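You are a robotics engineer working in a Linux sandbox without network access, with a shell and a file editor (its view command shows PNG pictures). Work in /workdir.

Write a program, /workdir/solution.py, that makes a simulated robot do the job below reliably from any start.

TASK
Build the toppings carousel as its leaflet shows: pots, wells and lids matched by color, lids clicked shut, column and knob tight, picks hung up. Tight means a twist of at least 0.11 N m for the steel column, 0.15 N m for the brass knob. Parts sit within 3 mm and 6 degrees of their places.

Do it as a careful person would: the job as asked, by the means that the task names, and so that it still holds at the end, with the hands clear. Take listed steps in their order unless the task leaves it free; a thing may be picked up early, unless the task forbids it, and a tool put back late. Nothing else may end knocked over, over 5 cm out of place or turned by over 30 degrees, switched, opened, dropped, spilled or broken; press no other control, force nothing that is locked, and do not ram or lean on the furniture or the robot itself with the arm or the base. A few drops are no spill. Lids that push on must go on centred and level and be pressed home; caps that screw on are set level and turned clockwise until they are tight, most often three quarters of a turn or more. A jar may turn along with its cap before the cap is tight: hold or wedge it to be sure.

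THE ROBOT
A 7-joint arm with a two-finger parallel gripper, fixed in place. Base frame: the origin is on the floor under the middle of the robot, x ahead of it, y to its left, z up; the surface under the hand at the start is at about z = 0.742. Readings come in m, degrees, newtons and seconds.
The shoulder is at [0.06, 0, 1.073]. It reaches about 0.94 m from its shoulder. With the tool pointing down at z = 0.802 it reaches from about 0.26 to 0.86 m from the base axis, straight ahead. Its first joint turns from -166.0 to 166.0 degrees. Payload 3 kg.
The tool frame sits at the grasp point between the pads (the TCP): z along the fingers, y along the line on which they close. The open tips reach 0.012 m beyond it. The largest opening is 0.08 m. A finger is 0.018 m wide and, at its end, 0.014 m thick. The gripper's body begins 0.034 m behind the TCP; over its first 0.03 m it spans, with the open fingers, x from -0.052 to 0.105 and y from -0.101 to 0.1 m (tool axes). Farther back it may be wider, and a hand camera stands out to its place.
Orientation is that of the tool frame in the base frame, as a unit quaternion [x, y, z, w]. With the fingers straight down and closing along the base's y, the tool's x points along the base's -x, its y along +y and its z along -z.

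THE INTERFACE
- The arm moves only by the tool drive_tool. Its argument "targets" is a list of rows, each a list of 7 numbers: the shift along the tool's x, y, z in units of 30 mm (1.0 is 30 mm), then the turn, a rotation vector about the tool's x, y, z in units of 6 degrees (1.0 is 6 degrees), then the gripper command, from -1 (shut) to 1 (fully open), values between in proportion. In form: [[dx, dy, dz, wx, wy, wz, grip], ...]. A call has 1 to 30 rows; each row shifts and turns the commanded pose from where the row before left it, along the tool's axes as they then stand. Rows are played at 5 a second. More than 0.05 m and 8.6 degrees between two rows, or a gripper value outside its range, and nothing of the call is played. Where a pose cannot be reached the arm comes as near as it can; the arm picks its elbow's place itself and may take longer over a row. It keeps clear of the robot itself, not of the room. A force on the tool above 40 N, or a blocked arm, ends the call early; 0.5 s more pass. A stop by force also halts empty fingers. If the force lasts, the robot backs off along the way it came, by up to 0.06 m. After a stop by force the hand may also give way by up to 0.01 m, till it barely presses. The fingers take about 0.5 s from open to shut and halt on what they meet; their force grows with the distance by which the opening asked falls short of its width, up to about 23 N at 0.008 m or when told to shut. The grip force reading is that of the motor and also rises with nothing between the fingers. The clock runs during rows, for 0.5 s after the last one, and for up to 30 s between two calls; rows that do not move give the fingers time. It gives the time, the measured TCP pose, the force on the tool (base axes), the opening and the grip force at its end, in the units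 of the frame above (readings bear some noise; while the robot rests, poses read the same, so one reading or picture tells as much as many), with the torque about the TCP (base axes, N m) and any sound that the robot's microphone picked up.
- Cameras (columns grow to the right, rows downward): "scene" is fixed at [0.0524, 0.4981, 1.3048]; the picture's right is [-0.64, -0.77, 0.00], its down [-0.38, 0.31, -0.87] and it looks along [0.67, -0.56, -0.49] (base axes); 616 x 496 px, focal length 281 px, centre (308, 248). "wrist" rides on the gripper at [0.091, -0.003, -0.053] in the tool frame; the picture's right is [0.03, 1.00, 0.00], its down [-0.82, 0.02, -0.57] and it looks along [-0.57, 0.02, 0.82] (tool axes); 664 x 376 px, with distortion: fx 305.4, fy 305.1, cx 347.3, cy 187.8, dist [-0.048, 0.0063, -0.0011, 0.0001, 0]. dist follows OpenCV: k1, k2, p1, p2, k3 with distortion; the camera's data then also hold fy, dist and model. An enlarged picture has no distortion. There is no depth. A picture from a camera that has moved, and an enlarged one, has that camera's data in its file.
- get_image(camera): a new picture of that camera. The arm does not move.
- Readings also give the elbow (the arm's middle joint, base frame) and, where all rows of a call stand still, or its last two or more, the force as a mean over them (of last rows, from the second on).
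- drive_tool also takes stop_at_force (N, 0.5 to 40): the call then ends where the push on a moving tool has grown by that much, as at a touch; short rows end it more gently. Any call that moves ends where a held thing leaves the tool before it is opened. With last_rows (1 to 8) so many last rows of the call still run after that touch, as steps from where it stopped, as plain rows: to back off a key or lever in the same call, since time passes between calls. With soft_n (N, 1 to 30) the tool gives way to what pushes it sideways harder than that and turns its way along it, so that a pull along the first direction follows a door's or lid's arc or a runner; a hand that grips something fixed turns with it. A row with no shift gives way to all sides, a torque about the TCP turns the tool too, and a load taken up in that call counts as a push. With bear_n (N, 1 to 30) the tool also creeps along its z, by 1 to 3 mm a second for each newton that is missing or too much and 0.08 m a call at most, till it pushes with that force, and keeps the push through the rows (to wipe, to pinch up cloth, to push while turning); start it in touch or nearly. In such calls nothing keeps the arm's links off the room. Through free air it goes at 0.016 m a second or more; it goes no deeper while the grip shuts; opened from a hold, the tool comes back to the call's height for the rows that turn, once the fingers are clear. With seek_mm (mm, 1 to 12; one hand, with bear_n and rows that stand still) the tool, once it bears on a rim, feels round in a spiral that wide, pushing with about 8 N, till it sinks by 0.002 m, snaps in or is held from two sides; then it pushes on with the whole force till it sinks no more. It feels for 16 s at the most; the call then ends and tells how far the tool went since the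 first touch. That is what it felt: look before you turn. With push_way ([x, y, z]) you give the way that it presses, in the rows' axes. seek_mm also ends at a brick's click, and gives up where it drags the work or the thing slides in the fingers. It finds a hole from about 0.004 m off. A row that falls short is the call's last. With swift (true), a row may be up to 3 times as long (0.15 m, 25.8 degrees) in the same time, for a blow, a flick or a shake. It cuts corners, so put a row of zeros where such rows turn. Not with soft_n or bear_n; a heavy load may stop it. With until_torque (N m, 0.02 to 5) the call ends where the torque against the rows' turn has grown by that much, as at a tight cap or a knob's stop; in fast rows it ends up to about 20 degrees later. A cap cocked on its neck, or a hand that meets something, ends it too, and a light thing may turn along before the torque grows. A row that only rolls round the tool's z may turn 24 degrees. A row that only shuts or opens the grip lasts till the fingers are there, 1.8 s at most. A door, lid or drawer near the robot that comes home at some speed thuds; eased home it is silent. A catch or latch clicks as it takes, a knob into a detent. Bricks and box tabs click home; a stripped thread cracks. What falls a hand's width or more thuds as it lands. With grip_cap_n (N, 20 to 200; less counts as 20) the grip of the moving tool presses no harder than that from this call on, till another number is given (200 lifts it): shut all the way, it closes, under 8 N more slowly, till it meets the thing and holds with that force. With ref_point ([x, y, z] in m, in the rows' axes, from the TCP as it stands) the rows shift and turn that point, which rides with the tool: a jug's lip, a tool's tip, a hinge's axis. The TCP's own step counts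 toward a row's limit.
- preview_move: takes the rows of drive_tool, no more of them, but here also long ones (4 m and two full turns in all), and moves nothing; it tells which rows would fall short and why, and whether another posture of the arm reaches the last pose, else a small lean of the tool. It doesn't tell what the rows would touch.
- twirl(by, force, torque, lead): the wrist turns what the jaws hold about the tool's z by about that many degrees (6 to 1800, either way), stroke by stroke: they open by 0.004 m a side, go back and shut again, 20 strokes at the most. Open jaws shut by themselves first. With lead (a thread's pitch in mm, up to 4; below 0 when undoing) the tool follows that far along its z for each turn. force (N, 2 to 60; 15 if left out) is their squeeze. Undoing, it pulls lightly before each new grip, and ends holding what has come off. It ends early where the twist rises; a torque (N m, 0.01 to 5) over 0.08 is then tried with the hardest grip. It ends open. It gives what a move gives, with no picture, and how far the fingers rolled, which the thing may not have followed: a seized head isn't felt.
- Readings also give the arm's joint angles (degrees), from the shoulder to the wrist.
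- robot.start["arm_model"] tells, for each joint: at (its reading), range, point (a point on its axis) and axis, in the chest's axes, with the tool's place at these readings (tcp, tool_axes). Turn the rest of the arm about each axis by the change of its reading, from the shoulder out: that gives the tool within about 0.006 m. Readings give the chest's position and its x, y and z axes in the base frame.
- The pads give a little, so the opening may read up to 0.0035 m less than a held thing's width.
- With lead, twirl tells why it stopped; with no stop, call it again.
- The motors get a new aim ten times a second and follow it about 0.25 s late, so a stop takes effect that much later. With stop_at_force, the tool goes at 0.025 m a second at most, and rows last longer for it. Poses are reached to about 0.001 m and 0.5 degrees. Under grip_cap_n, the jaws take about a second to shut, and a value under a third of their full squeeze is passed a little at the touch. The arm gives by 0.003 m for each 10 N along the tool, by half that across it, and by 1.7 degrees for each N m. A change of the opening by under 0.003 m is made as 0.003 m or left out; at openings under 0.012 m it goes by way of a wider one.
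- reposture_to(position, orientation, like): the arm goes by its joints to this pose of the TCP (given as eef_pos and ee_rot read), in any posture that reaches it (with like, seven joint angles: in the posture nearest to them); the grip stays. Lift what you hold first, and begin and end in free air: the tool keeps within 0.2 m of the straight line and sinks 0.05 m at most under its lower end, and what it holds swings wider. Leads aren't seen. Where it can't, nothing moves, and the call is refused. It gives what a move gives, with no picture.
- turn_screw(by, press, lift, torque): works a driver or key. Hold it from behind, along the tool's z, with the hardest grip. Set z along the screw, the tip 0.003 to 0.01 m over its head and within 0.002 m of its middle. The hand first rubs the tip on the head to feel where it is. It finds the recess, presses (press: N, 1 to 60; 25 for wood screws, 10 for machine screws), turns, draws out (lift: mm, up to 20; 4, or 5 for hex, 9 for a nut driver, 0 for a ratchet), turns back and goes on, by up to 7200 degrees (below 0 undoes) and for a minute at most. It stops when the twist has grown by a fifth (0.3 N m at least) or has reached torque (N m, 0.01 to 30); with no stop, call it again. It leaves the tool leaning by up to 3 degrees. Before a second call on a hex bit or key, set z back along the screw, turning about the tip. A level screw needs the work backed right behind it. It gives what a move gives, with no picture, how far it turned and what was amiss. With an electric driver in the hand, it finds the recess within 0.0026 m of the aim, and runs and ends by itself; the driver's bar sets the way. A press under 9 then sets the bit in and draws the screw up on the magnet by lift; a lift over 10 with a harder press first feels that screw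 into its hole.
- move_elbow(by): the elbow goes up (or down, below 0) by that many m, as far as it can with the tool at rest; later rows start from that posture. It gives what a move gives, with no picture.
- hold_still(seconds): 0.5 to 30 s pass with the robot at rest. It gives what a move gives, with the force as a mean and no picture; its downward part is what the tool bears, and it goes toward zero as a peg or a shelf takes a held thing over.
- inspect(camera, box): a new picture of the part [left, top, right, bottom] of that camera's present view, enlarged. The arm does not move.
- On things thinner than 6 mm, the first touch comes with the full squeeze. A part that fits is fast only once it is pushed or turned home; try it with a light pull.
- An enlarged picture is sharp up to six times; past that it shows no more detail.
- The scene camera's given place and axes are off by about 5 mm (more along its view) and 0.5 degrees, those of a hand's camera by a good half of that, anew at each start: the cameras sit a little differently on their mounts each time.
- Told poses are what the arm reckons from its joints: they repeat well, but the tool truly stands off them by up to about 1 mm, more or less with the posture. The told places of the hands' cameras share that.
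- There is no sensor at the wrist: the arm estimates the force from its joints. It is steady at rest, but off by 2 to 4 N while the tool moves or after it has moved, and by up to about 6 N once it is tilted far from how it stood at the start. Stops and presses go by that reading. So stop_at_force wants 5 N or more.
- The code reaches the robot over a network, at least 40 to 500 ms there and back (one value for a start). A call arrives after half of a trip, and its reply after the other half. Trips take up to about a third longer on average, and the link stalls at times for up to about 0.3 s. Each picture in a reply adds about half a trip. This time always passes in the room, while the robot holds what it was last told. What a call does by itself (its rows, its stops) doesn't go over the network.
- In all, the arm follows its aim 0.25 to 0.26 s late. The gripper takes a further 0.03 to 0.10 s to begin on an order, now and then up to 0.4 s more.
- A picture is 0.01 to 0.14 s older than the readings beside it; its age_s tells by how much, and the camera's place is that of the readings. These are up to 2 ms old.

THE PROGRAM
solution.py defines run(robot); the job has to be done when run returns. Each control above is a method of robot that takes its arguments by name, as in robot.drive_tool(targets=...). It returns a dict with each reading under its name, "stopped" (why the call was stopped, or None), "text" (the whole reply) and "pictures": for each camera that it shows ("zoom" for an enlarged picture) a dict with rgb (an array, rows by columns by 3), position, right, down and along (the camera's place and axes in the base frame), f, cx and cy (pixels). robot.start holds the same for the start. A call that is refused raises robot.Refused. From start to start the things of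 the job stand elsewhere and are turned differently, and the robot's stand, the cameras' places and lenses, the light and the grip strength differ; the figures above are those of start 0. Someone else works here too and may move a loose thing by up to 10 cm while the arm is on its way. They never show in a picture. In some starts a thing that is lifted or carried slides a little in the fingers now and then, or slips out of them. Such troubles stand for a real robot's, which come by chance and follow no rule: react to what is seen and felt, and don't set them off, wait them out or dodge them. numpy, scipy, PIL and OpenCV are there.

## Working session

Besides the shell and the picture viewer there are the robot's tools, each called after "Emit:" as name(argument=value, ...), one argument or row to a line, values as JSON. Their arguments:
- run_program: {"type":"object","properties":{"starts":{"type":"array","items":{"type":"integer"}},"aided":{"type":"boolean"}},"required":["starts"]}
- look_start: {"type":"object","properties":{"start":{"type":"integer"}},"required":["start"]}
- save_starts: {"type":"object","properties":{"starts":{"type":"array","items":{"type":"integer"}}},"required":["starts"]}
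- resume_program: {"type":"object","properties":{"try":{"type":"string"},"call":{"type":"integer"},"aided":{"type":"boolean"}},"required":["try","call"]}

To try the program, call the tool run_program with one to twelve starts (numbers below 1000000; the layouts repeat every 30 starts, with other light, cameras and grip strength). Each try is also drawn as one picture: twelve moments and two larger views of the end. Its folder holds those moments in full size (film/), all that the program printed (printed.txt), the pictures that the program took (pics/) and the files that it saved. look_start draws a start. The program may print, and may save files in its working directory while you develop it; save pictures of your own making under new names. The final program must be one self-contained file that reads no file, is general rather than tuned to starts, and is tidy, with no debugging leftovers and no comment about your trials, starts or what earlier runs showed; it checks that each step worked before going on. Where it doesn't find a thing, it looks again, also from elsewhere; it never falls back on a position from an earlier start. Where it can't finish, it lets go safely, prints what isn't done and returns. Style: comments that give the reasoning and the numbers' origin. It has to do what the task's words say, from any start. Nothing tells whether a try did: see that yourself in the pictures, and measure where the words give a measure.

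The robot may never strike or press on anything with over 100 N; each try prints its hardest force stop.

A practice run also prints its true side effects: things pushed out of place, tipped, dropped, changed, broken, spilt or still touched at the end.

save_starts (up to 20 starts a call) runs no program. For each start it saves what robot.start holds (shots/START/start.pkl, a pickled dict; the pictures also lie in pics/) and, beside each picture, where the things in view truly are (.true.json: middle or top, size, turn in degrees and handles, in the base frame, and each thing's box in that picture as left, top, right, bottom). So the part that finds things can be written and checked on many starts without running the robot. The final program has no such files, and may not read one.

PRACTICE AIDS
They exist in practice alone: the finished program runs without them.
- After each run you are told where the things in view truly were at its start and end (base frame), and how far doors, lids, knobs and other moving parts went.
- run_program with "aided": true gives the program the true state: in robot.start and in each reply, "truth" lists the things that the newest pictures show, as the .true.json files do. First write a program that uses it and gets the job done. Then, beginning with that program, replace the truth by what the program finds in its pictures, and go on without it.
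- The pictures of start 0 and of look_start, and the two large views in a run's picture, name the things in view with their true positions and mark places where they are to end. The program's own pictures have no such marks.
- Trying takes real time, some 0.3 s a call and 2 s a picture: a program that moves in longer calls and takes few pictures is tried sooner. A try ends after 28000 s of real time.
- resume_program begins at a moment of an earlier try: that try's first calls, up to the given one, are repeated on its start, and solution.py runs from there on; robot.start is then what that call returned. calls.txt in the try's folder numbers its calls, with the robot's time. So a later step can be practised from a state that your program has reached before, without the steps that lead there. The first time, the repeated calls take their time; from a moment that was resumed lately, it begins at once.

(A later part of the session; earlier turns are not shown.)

```bash
cd /workdir && cat dev/mk.sh && wc -l src/*.py && cat src/p7_job.py
```

```text
# usage: mk.sh [stop name] [extra tail]
cd /workdir; (cat src/p*.py | grep -v '#DEV'; echo "STOP='$1'"; cat dev/t_log.py $2) > solution.py; python3 -c "import solution" && python3 -m pyflakes solution.py 2>/dev/null | head
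  330 src/p1_shapes.py
  296 src/p2_vision.py
  113 src/p3_table.py
  188 src/p4_arm.py
  252 src/p5_bench.py
  186 src/p6_hands.py
  380 src/p7_job.py
 1745 total


# ---------------------------------------------------------------- the job

class Builder(Hands):
    """Puts the parts together."""

    def __init__(self, robot):
        super().__init__(robot)
        self.built = ["base"]
        self.slots = {}     # name: number of its well or hole
        self.seated = None  # the part that is in its place, but not yet fast or checked
        self.doubts = []    # what could not be confirmed

    # ---- the carousel as it stands

    def home(self, name):
        """Where a part belongs, as the part that bears it now stands."""
        bearer, height = self.parts[bearer_of(name)], SEATS[kind_of(name)].height
        foot = bearer.mark(self.slots[name], height) if name in self.slots else bearer.up(height)
        return Body(kind_of(name), foot, np.eye(3), self.scale)

    def track(self, name, reach=0.012):
        """Measures a built part, and lets the others follow it. Tells whether it was seen."""
        body = self.sight(name, self.parts[name], reach)
        if body:
            self.parts[name] = body
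        if body and body.kind != "pot":
            self.parts["base"] = replace(self.parts["base"], foot=at_height(body.foot, self.table))
            for rider in self.built[1:]:
                self.parts[rider] = replace(self.parts[rider], foot=self.home(rider).foot)
        return body is not None

    def find_carousel(self, point, yaw=0.0):
        """Faces a point of the carousel and measures its place; it may have been pushed."""
        name = "turntable" if "turntable" in self.built else "base"
        offset = point - self.parts[name].foot
        for side in (None, 0, -90, 90):
            if side is not None:
                self.face(self.parts[name].middle, 0.38, side)
                self.track(name, 0.12)
            self.face(self.parts[name].foot + offset, 0.26, yaw)
            if self.track(name):
                if side is not None and name == "turntable":
                    self.read_wells()
                    self.track(name)
                return
        raise Trouble("the carousel is not to be seen")

    def read_wells(self):
        """Tells the wells apart by the coloured rings round them."""
        view, turntable = self.last_view, self.parts["turntable"]
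        ring = np.array([heading(angle) for angle in range(0, 360, 10)]) * 24.7 * MM * self.scale
        votes = np.array([[view.read(view.painted[colour], turntable.mark(k, 13.8) + ring).mean()
                           for k in range(5)] for colour in HUES])
        self.slots.update(zip(POTS, linear_sum_assignment(-votes)[1]))

    def sits_right(self, name):
        """Looks whether a part is in its place, from a second side if need be."""
        self.arm.opening = WIDEST
        yaw = np.clip(wrapped(yaw_of(self.arm.axes) - bearing(self.arm.tcp), 45), -80, 170)
        for side in (yaw, yaw - np.copysign(90, yaw - 45)):
            self.find_carousel(self.home(name).middle, side)
            home = self.home(name)
            body = self.sight(name, replace(home, kind=home.kind.replace("pick", "handle")),
                              0.006, least=0.55)
            if body and apart(body.foot, home.foot) < 3 * MM:
                self.parts[name] = replace(body, kind=home.kind)
                return True
        return False

    # ---- fetching

    def clear_ground(self):
        """Moves aside the parts that the carousel would cover or put out of the hand's reach."""
        carousel = replace(self.parts["base"], kind="carousel")
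        for name in ORDER[2:-3]:
            body = self.parts.get(name)
            if body is None:
                continue
            obstacles = np.vstack([carousel.skin, self.obstacles(*ORDER[:ORDER.index(name) + 1])])
            if (apart(body.foot, carousel.foot) < carousel.radius + body.radius + 0.015
                    or self.choose_grasp(body, obstacles)[0] < AMPLE):
                self.make_way(name)
                self.move_aside(name)

    def make_way(self, name):
        """Moves aside those loose neighbours that keep the hand from a part."""
        def reached(*without):
            return self.choose_grasp(body, self.obstacles(name, *without))[0] > 0

        body = self.parts[name]
        loose = [other for other in ORDER[:-3]
                 if other in self.parts and other not in (name, *self.built)]
        loose = sorted(loose, key=lambda other: apart(self.parts[other].middle, body.middle))[:4]
        if not reached() and reached(*loose):
            for other in loose[::-1]:
                if reached(*set(loose) - {other}):
                    loose.remove(other)
            for other in loose:
                self.move_aside(other)

    def move_aside(self, name):
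        with suppress(Unreachable):  # it may come free once others have gone
            self.take(name)
            self.put_down()

    def drag_turntable(self):
        """Draws the turntable nearer, with the shut fingers in its nearest well."""
        arm, turntable = self.arm, self.parts["turntable"]
        k = min(range(5), key=lambda k: apart(turntable.mark(k, 0)))
        way = bearing(turntable.foot)
        axes = attitude(way, 22)
        arm.jaws(0)
        self.travel(turntable.mark(k, 6.3) + UP * 0.09, axes)
        self.remeasure("turntable")
        tcp = self.parts["turntable"].mark(k, 6.3) + UP * 0.016 - heading(way) * 0.005
        self.drive(arm.move(tcp + UP * 0.015, axes))
        arm.feel(tcp, axes, 3 * MM)
        arm.feel(arm.aim[0] - heading(way) * 0.05, axes, 5 * MM, force=15)
        self.drive(arm.move(arm.aim[0] + heading(way) * 0.004, axes))
        self.drive(arm.move(arm.aim[0] + UP * 0.06, axes))
        self.lose("turntable")

    def choose_way_in(self, name):
        """(merit, yaw, height at which to let go) for bringing the held part to its place.
        A pick takes whichever free hole leaves most room, and may be let go early."""
        seat, opening = SEATS[kind_of(name)], self.opening_for(self.load, LOOSE)
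        choices = [(self.slots.get(name), seat.short)]
        if name in PICKS:
            free = set(range(3)) - {self.slots[pick] for pick in PICKS if pick in self.built}
            choices = [(hole, short) for short in (0, 10, 20) for hole in free]
        offers = []
        for slot, short in choices:
            if name in PICKS:
                self.slots[name] = slot
            foot = self.home(name).up(short)
            offers.append((*self.choose_yaw(lambda yaw: self.carrying(foot, yaw), opening,
                                            roll=91 * (name in TWISTS)), short, slot))
            if max(offers)[0] > AMPLE:
                break
        merit, yaw, short, slot = max(offers)
        if name in PICKS:
            self.slots[name] = slot
        return merit, yaw, short

    def fetch(self, name):
        """Takes a part, and takes it anew till it is held so that it can go into its place."""
        for enough in (MM, MM, SCANT, SCANT, SCANT):
            if not self.held:
                if name not in self.parts:
                    self.seek(name)
                self.make_way(name)
                try:
                    self.take(name)
                except Unreachable:
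                    if name != "turntable":
                        raise
                    self.drag_turntable()
                    continue
            # A thread is started by rolling the wrist, so it has to lie on the tool's axis.
            if name in PICKS or self.slant < (4 if name in TWISTS else 45):
                best = abs(self.slant - LEANS.get(kind_of(name), 0)) < 2  # no grip would do better
                if self.choose_way_in(name)[0] > (SCANT if best or name in PICKS else enough):
                    return
            self.put_down()
        raise Trouble(f"no room to bring the {name} to its place")

    # ---- fitting

    def missing(self, name):
        """How far the held part still is over its place, in mm of the outlines."""
        foot = self.arm.tcp + self.arm.axes @ self.load.foot
        return self.home(name).local(foot)[2] / MM

    def line_up(self, name):
        """Brings the held part just over the mouth of its place. Its bearer is measured from
        this very posture of the arm, so that the arm's own error drops out."""
        _, yaw, short = self.choose_way_in(name)
        mouth = SEATS[kind_of(name)].mouth
        tilt = max(self.slant - 42, 0)  # leaning further, the camera would look past the bearer
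        self.travel(*self.carrying(self.home(name).up(mouth + 45), yaw, tilt))
        # The turntable fills the camera's view; its base was measured just before.
        if name != "turntable" and not self.track(bearer_of(name)):
            raise Trouble(f"the {bearer_of(name)} is not where it was")
        self.check_load()
        for gap in (15, 5, 5):
            self.drive(self.arm.settle(*self.carrying(self.home(name).up(mouth + gap), yaw)))
            if not self.check_load() and gap < 10:
                break
        return yaw, short

    def thread_catches(self, foot, yaw):
        """Gives the held part a quarter turn on its stud, and tries it with a light pull."""
        arm = self.arm
        foot = at_height(foot, (arm.tcp + arm.axes @ self.load.foot)[2] - 0.7 * MM)
        self.drive(arm.follow([self.carrying(foot, yaw - turn) for turn in range(0, 92, 7)], 0.01))
        before = arm.tcp
        self.drive(arm.move(before + UP * 3 * MM, pace=MM))  # 10 N at most, as the arm gives
        caught = arm.tcp[2] - before[2] < 1.3 * MM
        arm.feel(before - UP * 2 * MM)
        return caught

    def insert(self, name):
        """Lowers the held part into its place by touch. Where it meets a rim it taps round in
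        growing circles; rubbing round would swing it in the fingers."""
        arm, seat = self.arm, SEATS[kind_of(name)]
        yaw, short = self.line_up(name)
        hovers = short >= 10  # it is let go before it lands
        centre, taps, lowest = np.zeros(3), list(TAPS), seat.mouth
        while taps:
            aside = centre + turned(UP * yaw) @ taps.pop(0)
            home = self.home(name).shifted(aside)
            if aside.any():
                rise = max(self.missing(name), seat.mouth * (name in TWISTS)) + 2
                self.drive(arm.move(arm.aim[0] + UP * (rise - self.missing(name)) * MM))
                self.drive(arm.settle(*self.carrying(home.up(rise), yaw)))
            arm.feel(*self.carrying(home.up(short if hovers else short - 7), yaw))
            self.drive()
            if abs(self.missing(name) - short) > 2.5:
                self.check_load(pushed=True)
            left = self.missing(name)
            if left < short - 5 and not hovers:
                raise Trouble(f"the {name} met no seat")
            if name in TWISTS:
                if left < short + 3 and self.thread_catches(home.foot, yaw):
                    return
            elif left < short + 2.5 or (left < seat.slides and len(taps) < len(TAPS) - 2):
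                return
            if left < lowest - 3:
                centre, taps, lowest = aside, list(TAPS[1:]), left
        raise Trouble(f"the {name} does not go in")

    def click_shut(self, name):
        """Presses the lid's middle with the shut fingers, by steps of 5 N, till it clicks.
        The stiffest lid takes about 25 N (task text)."""
        arm = self.arm
        top = self.home(name).up(13) + UP * TIP
        yaw = self.choose_yaw(lambda yaw: (top + UP * 0.01, attitude(yaw)), 0)[1]
        arm.jaws(0)
        self.travel(top + UP * 0.01, attitude(yaw))
        arm.feel(top - UP * 0.005)
        # A lid that stands high is cocked, and pressing would not mend that.
        for _ in range(12 * (arm.tcp[2] < top[2] + 4 * MM)):
            if "snap" in arm.heard or arm.reply["wrist_force"][2] > 32:
                break
            arm.move(arm.aim[0] - UP * 1.5 * MM, pace=MM)
        self.drive(arm.move(top + UP * 0.02))
        if "snap" not in arm.heard:
            self.seated = None
            raise Trouble(f"the {name} did not click")

    def borne_twist(self, body):
        """Turns on with the full grip. Gives the twist that the part bore: the drop of the
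        reading as the jaws open. It is read at once, since the pads creep."""
        arm = self.arm
        arm.jaws(0)
        self.drive(arm.roll(8))
        loaded = arm.reply["torque"][2]
        arm.jaws(self.opening_for(body, LOOSE))
        return loaded - arm.reply["torque"][2]

    def screw_tight(self, name):
        """Screws a started part down till it has borne clearly more than the twist asked. That
        has to show three times, as the friction of the wrist can feign it once."""
        arm, body, asked = self.arm, self.parts[name], TWISTS[name]
        _, yaw = self.choose_yaw(lambda yaw: self.grasp_pose(body, yaw, 0), self.opening_for(body),
                                 range(0, 360, 15), roll=130, skipped=[name])  # a stroke of twirl
        self.grip(name, yaw, 0)
        borne = [0.0] * 3
        for _ in range(7):
            before = arm.tcp
            stopped = arm.note(self.robot.twirl(by=360 if borne[-2] > asked / 2 else 1080, force=30,
                                                torque=asked + 0.05, lead=PITCH))
            self.parts[name] = self.parts[name].shifted(UP * (arm.tcp - before)[2])
            arm.jaws(self.opening_for(body, LOOSE))
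            if "hold nothing" in stopped:
                raise Trouble(f"the fingers lost the {name}")
            if arm.joints[6] > -20:  # back from the wrist's stop, along the last stroke
                self.drive(arm.roll(-100))
            # A weak grip slips before twirl stops, so near the seat the twist is measured anyway.
            if self.home(name).local(self.parts[name].foot)[2] < (5 if stopped else 3.5) * MM:
                twists = []
                while len(twists) < 3 or len(twists) < 10 and np.mean(twists) > 0.03:
                    twists.append(self.borne_twist(body))
                    borne = sorted(borne + twists[-1:])
                    if borne[-3] > 1.15 * asked:
                        return
        if borne[-3] < 0.75 * asked:
            raise Trouble(f"the {name} does not get tight")
        if borne[-3] < asked:
            self.doubts.append(f"the {name} bore only {borne[-3]:.2f} N m")

    def mount(self, name):
        """One step of the leaflet. After a mishap it goes on from where things stand."""
        if self.seated != name:
            if name == "turntable":
                self.clear_ground()
            self.fetch(name)
            self.arm.heard = ""
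            self.insert(name)
            self.seated = name
            self.release()
        if kind_of(name) == "lid" and "snap" not in self.arm.heard:
            self.click_shut(name)
        if name in TWISTS:
            self.screw_tight(name)
        if not self.sits_right(name):
            self.lose(name)
            raise Trouble(f"the {name} does not sit right")
        if name == "turntable":
            self.read_wells()
        self.built.append(name)

    # ---- mishaps

    def back_off(self):
        """Lifts the hand from wherever it was stopped. A part that is stuck is let go, as
        pulling harder would lift the carousel."""
        arm = self.arm
        arm.stay(3)
        if self.load and arm.width < 3 * MM:
            self.last_at[self.held], self.held, self.load = arm.tcp, None, None
        if arm.tcp[2] < self.table + 0.25:
            goal = arm.chain.within_reach(arm.aim[0] + UP * 0.06, arm.axes)
            if arm.feel(goal, pace=5 * MM, force=10) > 0.01 and self.load and "force" in arm.stopped:
                self.release()

    def recover(self, name, attempt):
        """Frees the hand, and finds out how the carousel stands."""
        self.back_off()
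        if self.load and (self.held not in PICKS or attempt > 2):  # for a fresh grip
            self.check_load(pushed=True)
            self.put_down()
        base = self.parts["base"]
        self.find_carousel(base.middle)
        if not self.held and name not in self.parts:
            near = apart(self.last_at[name], base.foot) < 0.1
            near &= name not in PICKS or name in self.slots
            self.seated = name if near and self.sits_right(name) else None  # it may have fallen in

    def build(self):
        self.take_stock()
        for name in ORDER:
            for attempt in range(TRIES):
                try:
                    if attempt:
                        self.recover(name, attempt)
                    self.mount(name)
                    break
                except (Trouble, self.robot.Refused) as trouble:
                    print(f"Mishap: {trouble}.")
            else:
                raise Trouble(f"the {name} failed {TRIES} times")
        # Later steps may have upset what only stands or hangs. A lid tells for its pot too.
        self.doubts += [f"the {name} is not seen in its place"
                        for name in LIDS + PICKS[:-1] if not self.sits_right(name)]

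    def stand_clear(self):
        """Ends with empty fingers, high over the table."""
        self.back_off()
        for _ in range(3):
            with suppress(Trouble):
                if self.load:
                    self.put_down()
        self.arm.jaws(WIDEST)
        self.load = None
        self.park()


def run(robot):
    builder = Builder(robot)
    for stage in (builder.build, builder.stand_clear):
        try:
            stage()
        except (Trouble, robot.Refused) as trouble:
            print(f"Stopped: {trouble}.")
    left = [name for name in ORDER if name not in builder.built]
    print(f"Not done: {', '.join(left + builder.doubts)}." if left or builder.doubts else
          "The carousel is built.")
```

```bash
cd /workdir && cat src/p4_arm.py src/p5_bench.py
```

```text
# ---------------------------------------------------------------- the arm

TIP = 12 * MM    # the fingertips' reach beyond the TCP (robot's data)
PALM = 34 * MM   # from the TCP back to the gripper's body (robot's data)
WIDEST = 0.08


def finger_boxes(width):
    """Pads and shanks as boxes (two opposite corners) in the tool's axes."""
    pad = np.array([[-9, 0, -7], [9, 14, 12]]) * MM
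    shank = np.array([[-10, 7, -17], [10, 21, -7]]) * MM
    root = np.array([[-11, 11, -34], [11, 27, -17]]) * MM
    return [(box + [0, width / 2, 0]) * [1, side, 1]
            for box in (pad, shank, root) for side in (1, -1)]


# The rest of the hand, likewise: palm, its upper part, plug, camera, its bracket and wrist.
# From the robot's data and the scene camera's pictures, rounded outwards.
HAND = np.array([[[-23, -102, -60], [23, 102, -34]], [[-32, -102, -110], [32, 102, -60]],
                 [[-52, -18, -85], [-20, 18, -44]], [[74, -17, -85], [107, 17, -49]],
                 [[20, -17, -100], [80, 17, -68]], [[-46, -90, -270], [62, 50, -106]]]) * MM
FOREARM = 0.06  # its radius; to one side it is twice as thick


class Chain:
    """The arm's joints, to tell beforehand whether a pose is within comfortable reach."""

    def __init__(self, start):
        model, chest = start["arm_model"], np.array(start["chest axes"])
        self.at, self.range = np.array(model["at"]), np.array(model["range"])
        self.points = start["chest position"] + np.array(model["point"]) @ chest
        self.axes = np.array(model["axis"]) @ chest
        self.tcp = np.array(start["eef_pos"])
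        self.tool = Rotation.from_quat(start["ee_rot"]).as_matrix()

    def forward(self, angles):
        turn, shift, points, axes = np.eye(3), np.zeros(3), [], []
        for point, axis, angle in zip(self.points, self.axes, angles - self.at):
            points.append(turn @ point + shift)
            axes.append(turn @ axis)
            turn = turn @ turned(axis * angle)
            shift = points[-1] - turn @ point
        return turn @ self.tcp + shift, turn @ self.tool, np.array(points), np.array(axes)

    def posture(self, tcp, axes):
        """Joint angles for a pose, with the elbow up; None where there are none."""
        way = bearing(tcp)
        roll = wrapped(way - yaw_of(axes), self.range[6].mean())
        angles = np.array([way, 25, 0, 115, 0, 40, roll])
        free = [0, 1, 3, 4, 5, 6]
        for _ in range(16):
            place, tool, points, hinges = self.forward(angles)
            miss = np.r_[tcp - place, cv2.Rodrigues(axes @ tool.T)[0].ravel()]
            if abs(miss).max() < 5e-4:
                # The arm is longest with its elbow at 27 degrees; 39 leaves 4 mm to spare.
                spare = np.minimum(angles - self.range[:, 0], self.range[:, 1] - angles)
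                fits = angles[3] > 39 and (spare > [5, 5, 5, 4, 15, 6, 14]).all()
                return angles if fits else None
            slope = np.c_[np.cross(hinges, place - points), hinges][free]
            step = np.linalg.solve(slope @ slope.T + 1e-5 * np.eye(6), slope @ miss)
            angles[free] += np.degrees(step / max(1, abs(step).max() / 0.6))
        return None

    def within_reach(self, tcp, axes):
        """This place, drawn toward the middle of the arm's range as far as need be."""
        way = 0.55 - apart(tcp)
        for shift in np.linspace(0, way, int(abs(way) / 0.01) + 1):
            if self.posture(tcp + heading(bearing(tcp)) * shift, axes) is not None:
                return tcp + heading(bearing(tcp)) * shift
        return tcp

    def forearm(self, angles):
        """Middles of balls that make up the wrist and the nearer half of the forearm."""
        _, _, points, axes = self.forward(angles)
        line = np.linspace(points[5], (points[3] + points[5]) / 2, 4)
        return np.vstack([line, line + axes[5] * FOREARM])


class Arm:
    """Turns poses into the rows of drive_tool and keeps the newest readings."""

    def __init__(self, robot):
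        self.robot, self.chain = robot, Chain(robot.start)
        self.opening = WIDEST
        self.heard = ""
        self.note(robot.start)
        self.lens = robot.start["pictures"]["wrist"]
        self.lens_at = self.axes.T @ (self.lens["position"] - self.tcp)
        self.lens_axes = self.axes.T @ np.c_[self.lens["right"], self.lens["down"],
                                             self.lens["along"]]
        self.camera = Camera()

    def note(self, reply, aim=None):
        """Takes in a reply. Rows count from the commanded pose, which is never told, so it is
        reckoned: the last aim, drawn a little toward the readings. Taking them in full would
        make the arm hunt, since its joints stick by up to 1 mm."""
        self.reply = reply
        self.tcp = np.array(reply["eef_pos"], float)
        self.axes = Rotation.from_quat(reply["ee_rot"]).as_matrix()
        self.width = reply["width"]
        self.joints = reply["joint angles"]
        self.askew = abs(self.joints[2]) > 40 or abs(self.joints[4]) > 90  # elbow or wrist
        self.heard += str(reply.get("heard") or "")
        self.stopped = reply["stopped"] or "out of reach" * ("out of reach" in reply["text"])
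        self.aim = self.tcp, self.axes
        if aim and not self.stopped and np.linalg.norm(aim[0] - self.tcp) < 4 * MM:
            self.aim = (aim[0] + 0.4 * (self.tcp - aim[0]),
                        aim[1] @ turned(0.4 * turn_of(aim[1].T @ self.axes)))
        return self.stopped

    def follow(self, poses, pace, **options):
        """Drives through poses, at most `pace` and 7.5 degrees a row. Gives why it stopped."""
        poses = list(poses)
        while poses:
            rows, (tcp, axes) = [], self.aim
            while poses and len(rows) < 30:
                shift, turn = poses[0][0] - tcp, turn_of(axes.T @ poses[0][1])
                count = int(max(np.linalg.norm(shift) / pace, np.linalg.norm(turn) / 7.5)) + 1
                rows.append([*axes.T @ shift / count / 0.03, *turn / count / 6,
                             2 * self.opening / WIDEST - 1])
                tcp, axes = tcp + shift / count, axes @ turned(turn / count)
                if count == 1:
                    poses.pop(0)
            if self.note(self.robot.drive_tool(targets=np.array(rows).tolist(), **options),
                         (tcp, axes)):
                break
        return self.stopped

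    def move(self, tcp, axes=None, pace=0.02, **options):
        return self.follow([(tcp, self.aim[1] if axes is None else axes)], pace, **options)

    def roll(self, angle):
        """Turns the tool about its own axis, clockwise as seen from behind."""
        return self.move(self.aim[0], self.aim[1] @ turned(UP * angle))

    def feel(self, tcp, axes=None, pace=1.5 * MM, force=8):
        """Moves till it meets something; gives how far it then is from its goal. The force is
        only an estimate and may stop the tool in free air, so a stop has to come twice."""
        for attempt in range(5):
            before = self.tcp
            stopped = self.move(tcp, axes, pace, stop_at_force=force)
            if "force" not in stopped or attempt and np.linalg.norm(self.tcp - before) < MM:
                break
        return float(np.linalg.norm(self.tcp - tcp))

    def stay(self, rows, **options):
        return self.follow([self.aim] * rows, 1.0, **options)

    def jaws(self, opening):
        self.opening = float(np.clip(opening, 0, WIDEST))
        if "force" in self.stay(2):  # such a stop halts the fingers too
            self.stay(2)

    def settle(self, tcp, axes):
        """Moves warily to a pose, and takes out what the joints' sticking leaves."""
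        for _ in range(4):
            if self.move(tcp, axes, 5 * MM, stop_at_force=15) or apart(self.tcp, tcp) < 0.3 * MM:
                break
        return self.stopped

    def view(self, point=None, radius=0.0, from_hand=False):
        """The hand camera's whole picture, or an enlarged one of a ball round a point.
        With `from_hand`, the view measures in the tool's frame."""
        lens = self.lens
        size = np.array(np.shape(lens["rgb"])[1::-1])
        box = [0, 0, *size]
        if point is not None:
            q = ((point - self.tcp) @ self.axes - self.lens_at) @ self.lens_axes - self.camera.mount[:3]
            depth = max(q[2], 0.02)
            slant = min(np.hypot(q[0], q[1]) / depth, 1.5)
            middle = ((lens["cx"], lens["cy"])
                      + lens["f"] * q[:2] / depth * (1 + lens.get("dist", [0])[0] * slant ** 2))
            half = max(lens["f"] * radius / depth * np.hypot(1, slant), 28)  # sharp to six times
            middle = np.clip(middle, 0, size)
            box = [*np.maximum(middle - half, 0), *np.minimum(middle + half, size)]
        reply = self.robot.inspect(camera="wrist", box=[int(edge) for edge in box])
        picture, hand = dict(reply["pictures"]["zoom"]), (self.tcp, self.axes, self.width)
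        if from_hand:
            picture["position"], hand = picture["position"] - self.tcp, (0, np.eye(3), self.width)
            for key in ("position", "right", "down", "along"):
                picture[key] = picture[key] @ self.axes
        return View(picture, self.camera, hand)

    def facing(self, point, axes, distance):
        """The TCP's place from which the camera has the point in its middle."""
        return point - axes @ (self.lens_at + distance * self.lens_axes[:, 2])


# ---------------------------------------------------------------- moving and looking

AMPLE = 2 * MM   # room round the hand that needs no bettering
SCANT = -3 * MM  # the least that may do, as the hand's boxes are rounded outwards
LOOSE = 8 * MM   # how much wider than a part the jaws open to let it go


class Bench:
    """Knows what stands where, moves the hand clear of it all, and looks for the parts."""

    def __init__(self, robot):
        self.robot, self.arm = robot, Arm(robot)
        self.table, self.scale = TABLE_ABOUT, 1.0
        self.parts = {}                     # name: body, as last seen
        self.last_at = {}                   # name: place, for parts that have gone missing
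        self.last_view = None
        self.heights = np.zeros(OUT.shape)  # of everything else on the table
        self.top = np.zeros(OUT.shape, bool)
        self.clutter = np.zeros((0, 3))
        self.load = None                    # the held body, in the tool's frame

    # ---- keeping clear

    def others(self, *skipped):
        return [body for name, body in self.parts.items() if name not in skipped]

    def obstacles(self, *skipped):
        return np.vstack([self.clutter] + [body.skin for body in self.others(*skipped)])

    def room(self, obstacles, tcp, axes, opening, load=None):
        """The hand's distance from the obstacles, and from the table but for the fingers."""
        boxes = [*HAND, *(np.sort(box, 0) for box in finger_boxes(opening))]
        if load:
            boxes.append([load.skin.min(0), load.skin.max(0)])
        low, high = np.array(boxes).transpose(1, 0, 2)
        bottoms = tcp[2] + np.minimum(low * axes[2], high * axes[2]).sum(1)
        points = (obstacles - tcp) @ axes
        points = points[((points > low.min(0) - 0.03) & (points < high.max(0) + 0.03)).all(1)]
        out = np.maximum(low[:, None] - points, points - high[:, None])
        gaps = np.linalg.norm(out.clip(0), axis=2) + out.max(2).clip(max=0)
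        return min(gaps.min(initial=0.03), bottoms[:len(HAND)].min() - self.table)

    def arm_room(self, obstacles, angles):
        """The forearm's distance from the obstacles and the table."""
        balls = self.arm.chain.forearm(angles)
        return min(cdist(balls, obstacles).min(initial=1), balls[:, 2].min() - self.table) - FOREARM

    def merit(self, obstacles, tcp, axes, opening):
        """How good a pose is: its room, as far as that matters; -1 where it's out of reach."""
        room = min(self.room(obstacles, tcp, axes, opening), 0.014)
        angles = self.arm.chain.posture(tcp, axes) if room > -0.005 else None
        if angles is None or self.arm.chain.posture(tcp + 0.06 * UP, axes) is None:
            return -1.0
        room = min(room, self.arm_room(obstacles, angles))
        # Of poses with like room, that with the least rolling wins.
        return room - abs(room * (angles[6] - self.arm.joints[6])) / 800

    def drive(self, stopped=None):
        """Checks that a move has met nothing and lost nothing."""
        if self.load and (self.arm.width < 3 * MM or "left the" in self.arm.stopped):
            raise Trouble("it slipped out of the fingers")
        if stopped:
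            raise Trouble(stopped)

    def passage(self, obstacles, tcp, axes):
        """The lowest place over this one where hand, load and forearm pass well clear."""
        arm = self.arm
        hang = -(self.load.skin @ axes[2]).min() if self.load else 0
        tcp = at_height(tcp, max(tcp[2], self.table + max(hang, TIP) + 0.02))
        while True:
            if self.room(obstacles, tcp, axes, max(arm.opening, arm.width), self.load) > 0.018:
                angles = arm.chain.posture(tcp, axes)
                if angles is None or self.arm_room(obstacles, angles) > 0.018:
                    return tcp
            tcp = tcp + 0.01 * UP

    def travel(self, tcp, axes, or_higher=False):
        """Goes up, round the shoulder and down, no higher than what stands between asks."""
        arm, obstacles = self.arm, self.obstacles()
        ends = []
        for place, turn, roll in ((*arm.aim, arm.joints[6]), (tcp, axes, arm.chain.range[6].mean())):
            way = bearing(place)
            yaw = way - wrapped(way - yaw_of(turn), roll)  # the last joint can't go all round
            ends.append((np.array([way, apart(place), place[2], yaw]), turned(-UP * yaw) @ turn))
        (first, lean), (last, last_lean) = ends
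        bend = turn_of(lean.T @ last_lean)
        count = max(apart(arm.tcp, tcp) / 0.028, abs(last - first)[3] / 7, np.linalg.norm(bend) / 7)
        places, turns = [], []
        for share in np.linspace(0, 1, int(count) + 2):
            way, out, z, yaw = first + (last - first) * share
            places.append(SHOULDER + heading(way) * out + UP * z)
            turns.append(turned(UP * yaw) @ lean @ turned(bend * share))
        for _ in range(3):  # rising may cost reach, and drawing in may ask for more rising
            wanted = np.array([self.passage(obstacles, *pose) for pose in zip(places, turns)])
            z = ndimage.maximum_filter1d(wanted[:, 2], 3)
            wanted[:, 2] = np.minimum(np.maximum.accumulate(z), np.maximum.accumulate(z[::-1])[::-1])
            places = [arm.chain.within_reach(*pose) for pose in zip(wanted, turns)]
            if np.allclose(places, wanted):
                break
        poses = list(zip(places, turns))
        goal = self.passage(obstacles, tcp, axes) if or_higher else tcp
        goal = arm.chain.within_reach(goal, axes), axes
        # A row at rest at each corner keeps the arm from cutting it.
        self.drive(arm.follow([poses[0], *poses, poses[-1], goal, goal], 0.03))

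    def face(self, point, distance, yaw=0.0, lean=0.0):
        """Brings a point into the camera's middle, or as near to that as the arm reaches.
        `yaw` counts from straight outwards."""
        axes = attitude(bearing(point) + yaw, lean)
        tcp = self.arm.chain.within_reach(self.arm.facing(point, axes, distance), axes)
        self.travel(tcp, axes, or_higher=True)

    def park(self):
        """Goes high over the table, and brings the elbow up again if it has wandered off."""
        arm, way = self.arm, bearing(self.arm.tcp)
        self.travel(SHOULDER + heading(way) * 0.45 + UP * (self.table + 0.35), attitude(way), True)
        like = arm.chain.posture(arm.tcp, arm.axes)
        if arm.askew and like is not None:
            self.drive(arm.note(self.robot.reposture_to(
                position=arm.reply["eef_pos"], orientation=arm.reply["ee_rot"], like=like.tolist())))

    # ---- finding the parts

    def sweep(self, ways, rings=((0.38, 0.32, -15), (0.66, 0.28, -10))):
        """Whole pictures in these directions, on rings (radius, height, lean) round the robot."""
        views, ways = [], sorted(ways, key=lambda way: way * -bearing(self.arm.tcp))
        self.arm.jaws(WIDEST)
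        for out, height, lean in rings:
            for way in ways:
                self.travel(SHOULDER + heading(way) * out + UP * (self.table + height),
                            attitude(way, lean), or_higher=True)
                views.append(self.arm.view())
            ways.reverse()
        return views

    def calibrate(self):
        """Finds the base. Views of it from all round give the camera's true seat, the table's
        height and the kit's size. Gives the whole pictures taken on the way."""
        arm = self.arm
        views = self.sweep((-50, -17, 17, 50), rings=[(0.45, 0.32, -10)])
        colours = np.vstack([view.blurred[60:250:4, 150:500:4].reshape(-1, 3) for view in views])
        tints = colours / colours[:, 1:2]
        for reach in (1, 0.2, 0.1, 0.05):  # closes in on the commonest tint
            arm.camera.white = np.median(tints[abs(tints - arm.camera.white).max(1) < reach], 0)
        sizes = [Body("base", UP * self.table, np.eye(3), scale)
                 for scale in np.arange(0.88, 1.13, 0.03)]
        offers = Survey(views, self.table).candidates("grey", sizes, OUT < 0.85, 8, 4 * MM)
        for _, base in sorted(offers, key=lambda offer: -offer[0])[:3]:
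            close = []
            for yaw, lean, distance in CALIBRATION_VIEWS:
                self.face(base.middle, distance, yaw, lean)
                close.append(arm.view(base.middle, 0.075))
                if len(close) == 1:
                    bodies = [replace(size, foot=base.foot) for size in sizes]
                    base = fit(close, snap(close, bodies, grid(0.02, 0.002), 0.002)[0], size=0.05)
                else:
                    if len(close) == 2:  # one view can't tell near and small from far and large
                        eye = close[0].eye
                        bodies = [replace(base, foot=eye + k * (base.foot - eye), scale=k * base.scale)
                                  for k in np.arange(0.86, 1.15, 0.01)]
                        base = snap(close[1:], bodies, grid(0.008, 0.002), 0.002)[0]
                    base = fit(close, base, shift=(8, 8, 8), size=0.05, mount=True,
                               reaches=(9, 6, 4, 2.5, 1.2))
                if close[-1].support(base) < 0.35:
                    break
            else:
                for _ in range(2):
                    base = fit(close + views, base, shift=(8, 8, 8), size=0.05, mount=True)
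                self.parts["base"], self.table, self.scale = base, base.foot[2], base.scale
                return views
            arm.camera.mount = np.zeros(6)
        raise Trouble("the base is not to be seen")

    def poses(self, name, fallen=False):
        """Lists of the poses in which a part may rest on the table."""
        body = Body(kind_of(name), UP * self.table, np.eye(3), self.scale)
        groups = [spins(body, 4 * MM)]
        if body.kind == "pick":
            groups = [[replace(body, kind="handle").shifted(UP * 5.5 * MM * self.scale)]]
        for tilt in FALLEN.get(body.kind, ()) if fallen else ():
            down = body.swung(turned([0, tilt, 0]), body.middle).resting(self.table)
            groups.append(spins(down, 4 * MM) if tilt == 180 else
                          [down.swung(turned(UP * yaw), down.middle) for yaw in range(0, 360, 8)])
        return groups

    def survey(self, views, names, near, reach, fallen):
        """Looks for these parts in whole pictures. Gives the survey if it has them all."""
        survey = Survey(views, self.table)
        found = survey.identify({name: self.poses(name, fallen) for name in names}, near, reach,
                                self.others(*names))
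        for name in names:
            self.last_at[name] = self.parts.pop(name).middle if name in self.parts else near
        self.parts.update(found)
        return survey if len(found) == len(names) else None

    def take_stock(self):
        """Finds all parts, and maps what else stands on the table."""
        views = self.calibrate()
        base = self.parts["base"].foot
        for ways, fallen in (((-42, -14, 14, 42), False), ((-60, -28, 0, 28, 60), True)):
            views += self.sweep(bearing(base) + np.array(ways))
            missing = [name for name in PAINTS if name not in self.parts]
            survey = self.survey(views, missing, base, 0.9 if fallen else 0.62, fallen)
            if survey:
                self.top, self.heights = survey.top, survey.heights(self.others())
                return self.chart()
        raise Trouble("not found: " + ", ".join(name for name in PAINTS if name not in self.parts))

    def chart(self):
        """Turns the heights of all that is no part into points for `room`."""
        for body in self.others():
            if body.kind == "handle":  # the picks hide their block from the survey
                block, away = body.up(54)[2] - self.table, distances(body.foot)
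                self.heights[(away < 0.022) | (away < 0.05) & (self.heights > block)] = block
        self.clutter = np.vstack([
            PLAN[tall] + np.outer(self.table + self.heights[tall] - drop, UP)
            for drop in np.arange(0, 0.2, 0.03)
            for tall in [(self.heights > drop + 0.012) & (OUT < 1.02)
                         & (np.indices(OUT.shape).sum(0) % 2 == 0)]])

    def lose(self, name):
        self.last_at[name] = self.parts.pop(name).middle

    def seek(self, name):
        """Looks for a part that has gone missing: round about, then all over the table."""
        near, views = self.last_at[name], []
        names = [name] + [pick for pick, body in self.parts.items()  # their block may have moved
                          if name in PICKS and body.kind == "handle"]
        self.arm.jaws(WIDEST)
        for yaw, lean in ((0, -15), (-70, 0), (70, 0), (160, 0)):
            self.face(at_height(near, self.table), 0.36, yaw, lean)
            views.append(self.arm.view())
        if not self.survey(views, names, near, 0.22, True):
            views += self.sweep(bearing(near) + np.array([-45, -15, 15, 45]))
            self.survey(views, names, near, 0.9, True)
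        self.chart()
        if name not in self.parts:
            raise Trouble(f"the {name} is not to be seen")

    def sight(self, name, body, reach=0.012, least=0.4):
        """Measures a part that should be within `reach` of `body`. None unless the picture
        shows that share of its edges."""
        arm, others = self.arm, self.others(name)
        if self.load:
            others.append(self.load.from_frame(arm.tcp, arm.axes))
        view = self.last_view = arm.view(body.middle, body.bulk + reach - 0.005)
        step = max(1.2 * MM, reach / 40)
        body = snap([view], spins(body, 1.3 * step), grid(reach, step), step, others)[0]
        body = fit([view], body, others, reaches=(3, 2, 1.2, 0.7, 0.5))
        return body if view.support(body, others) > least else None
```

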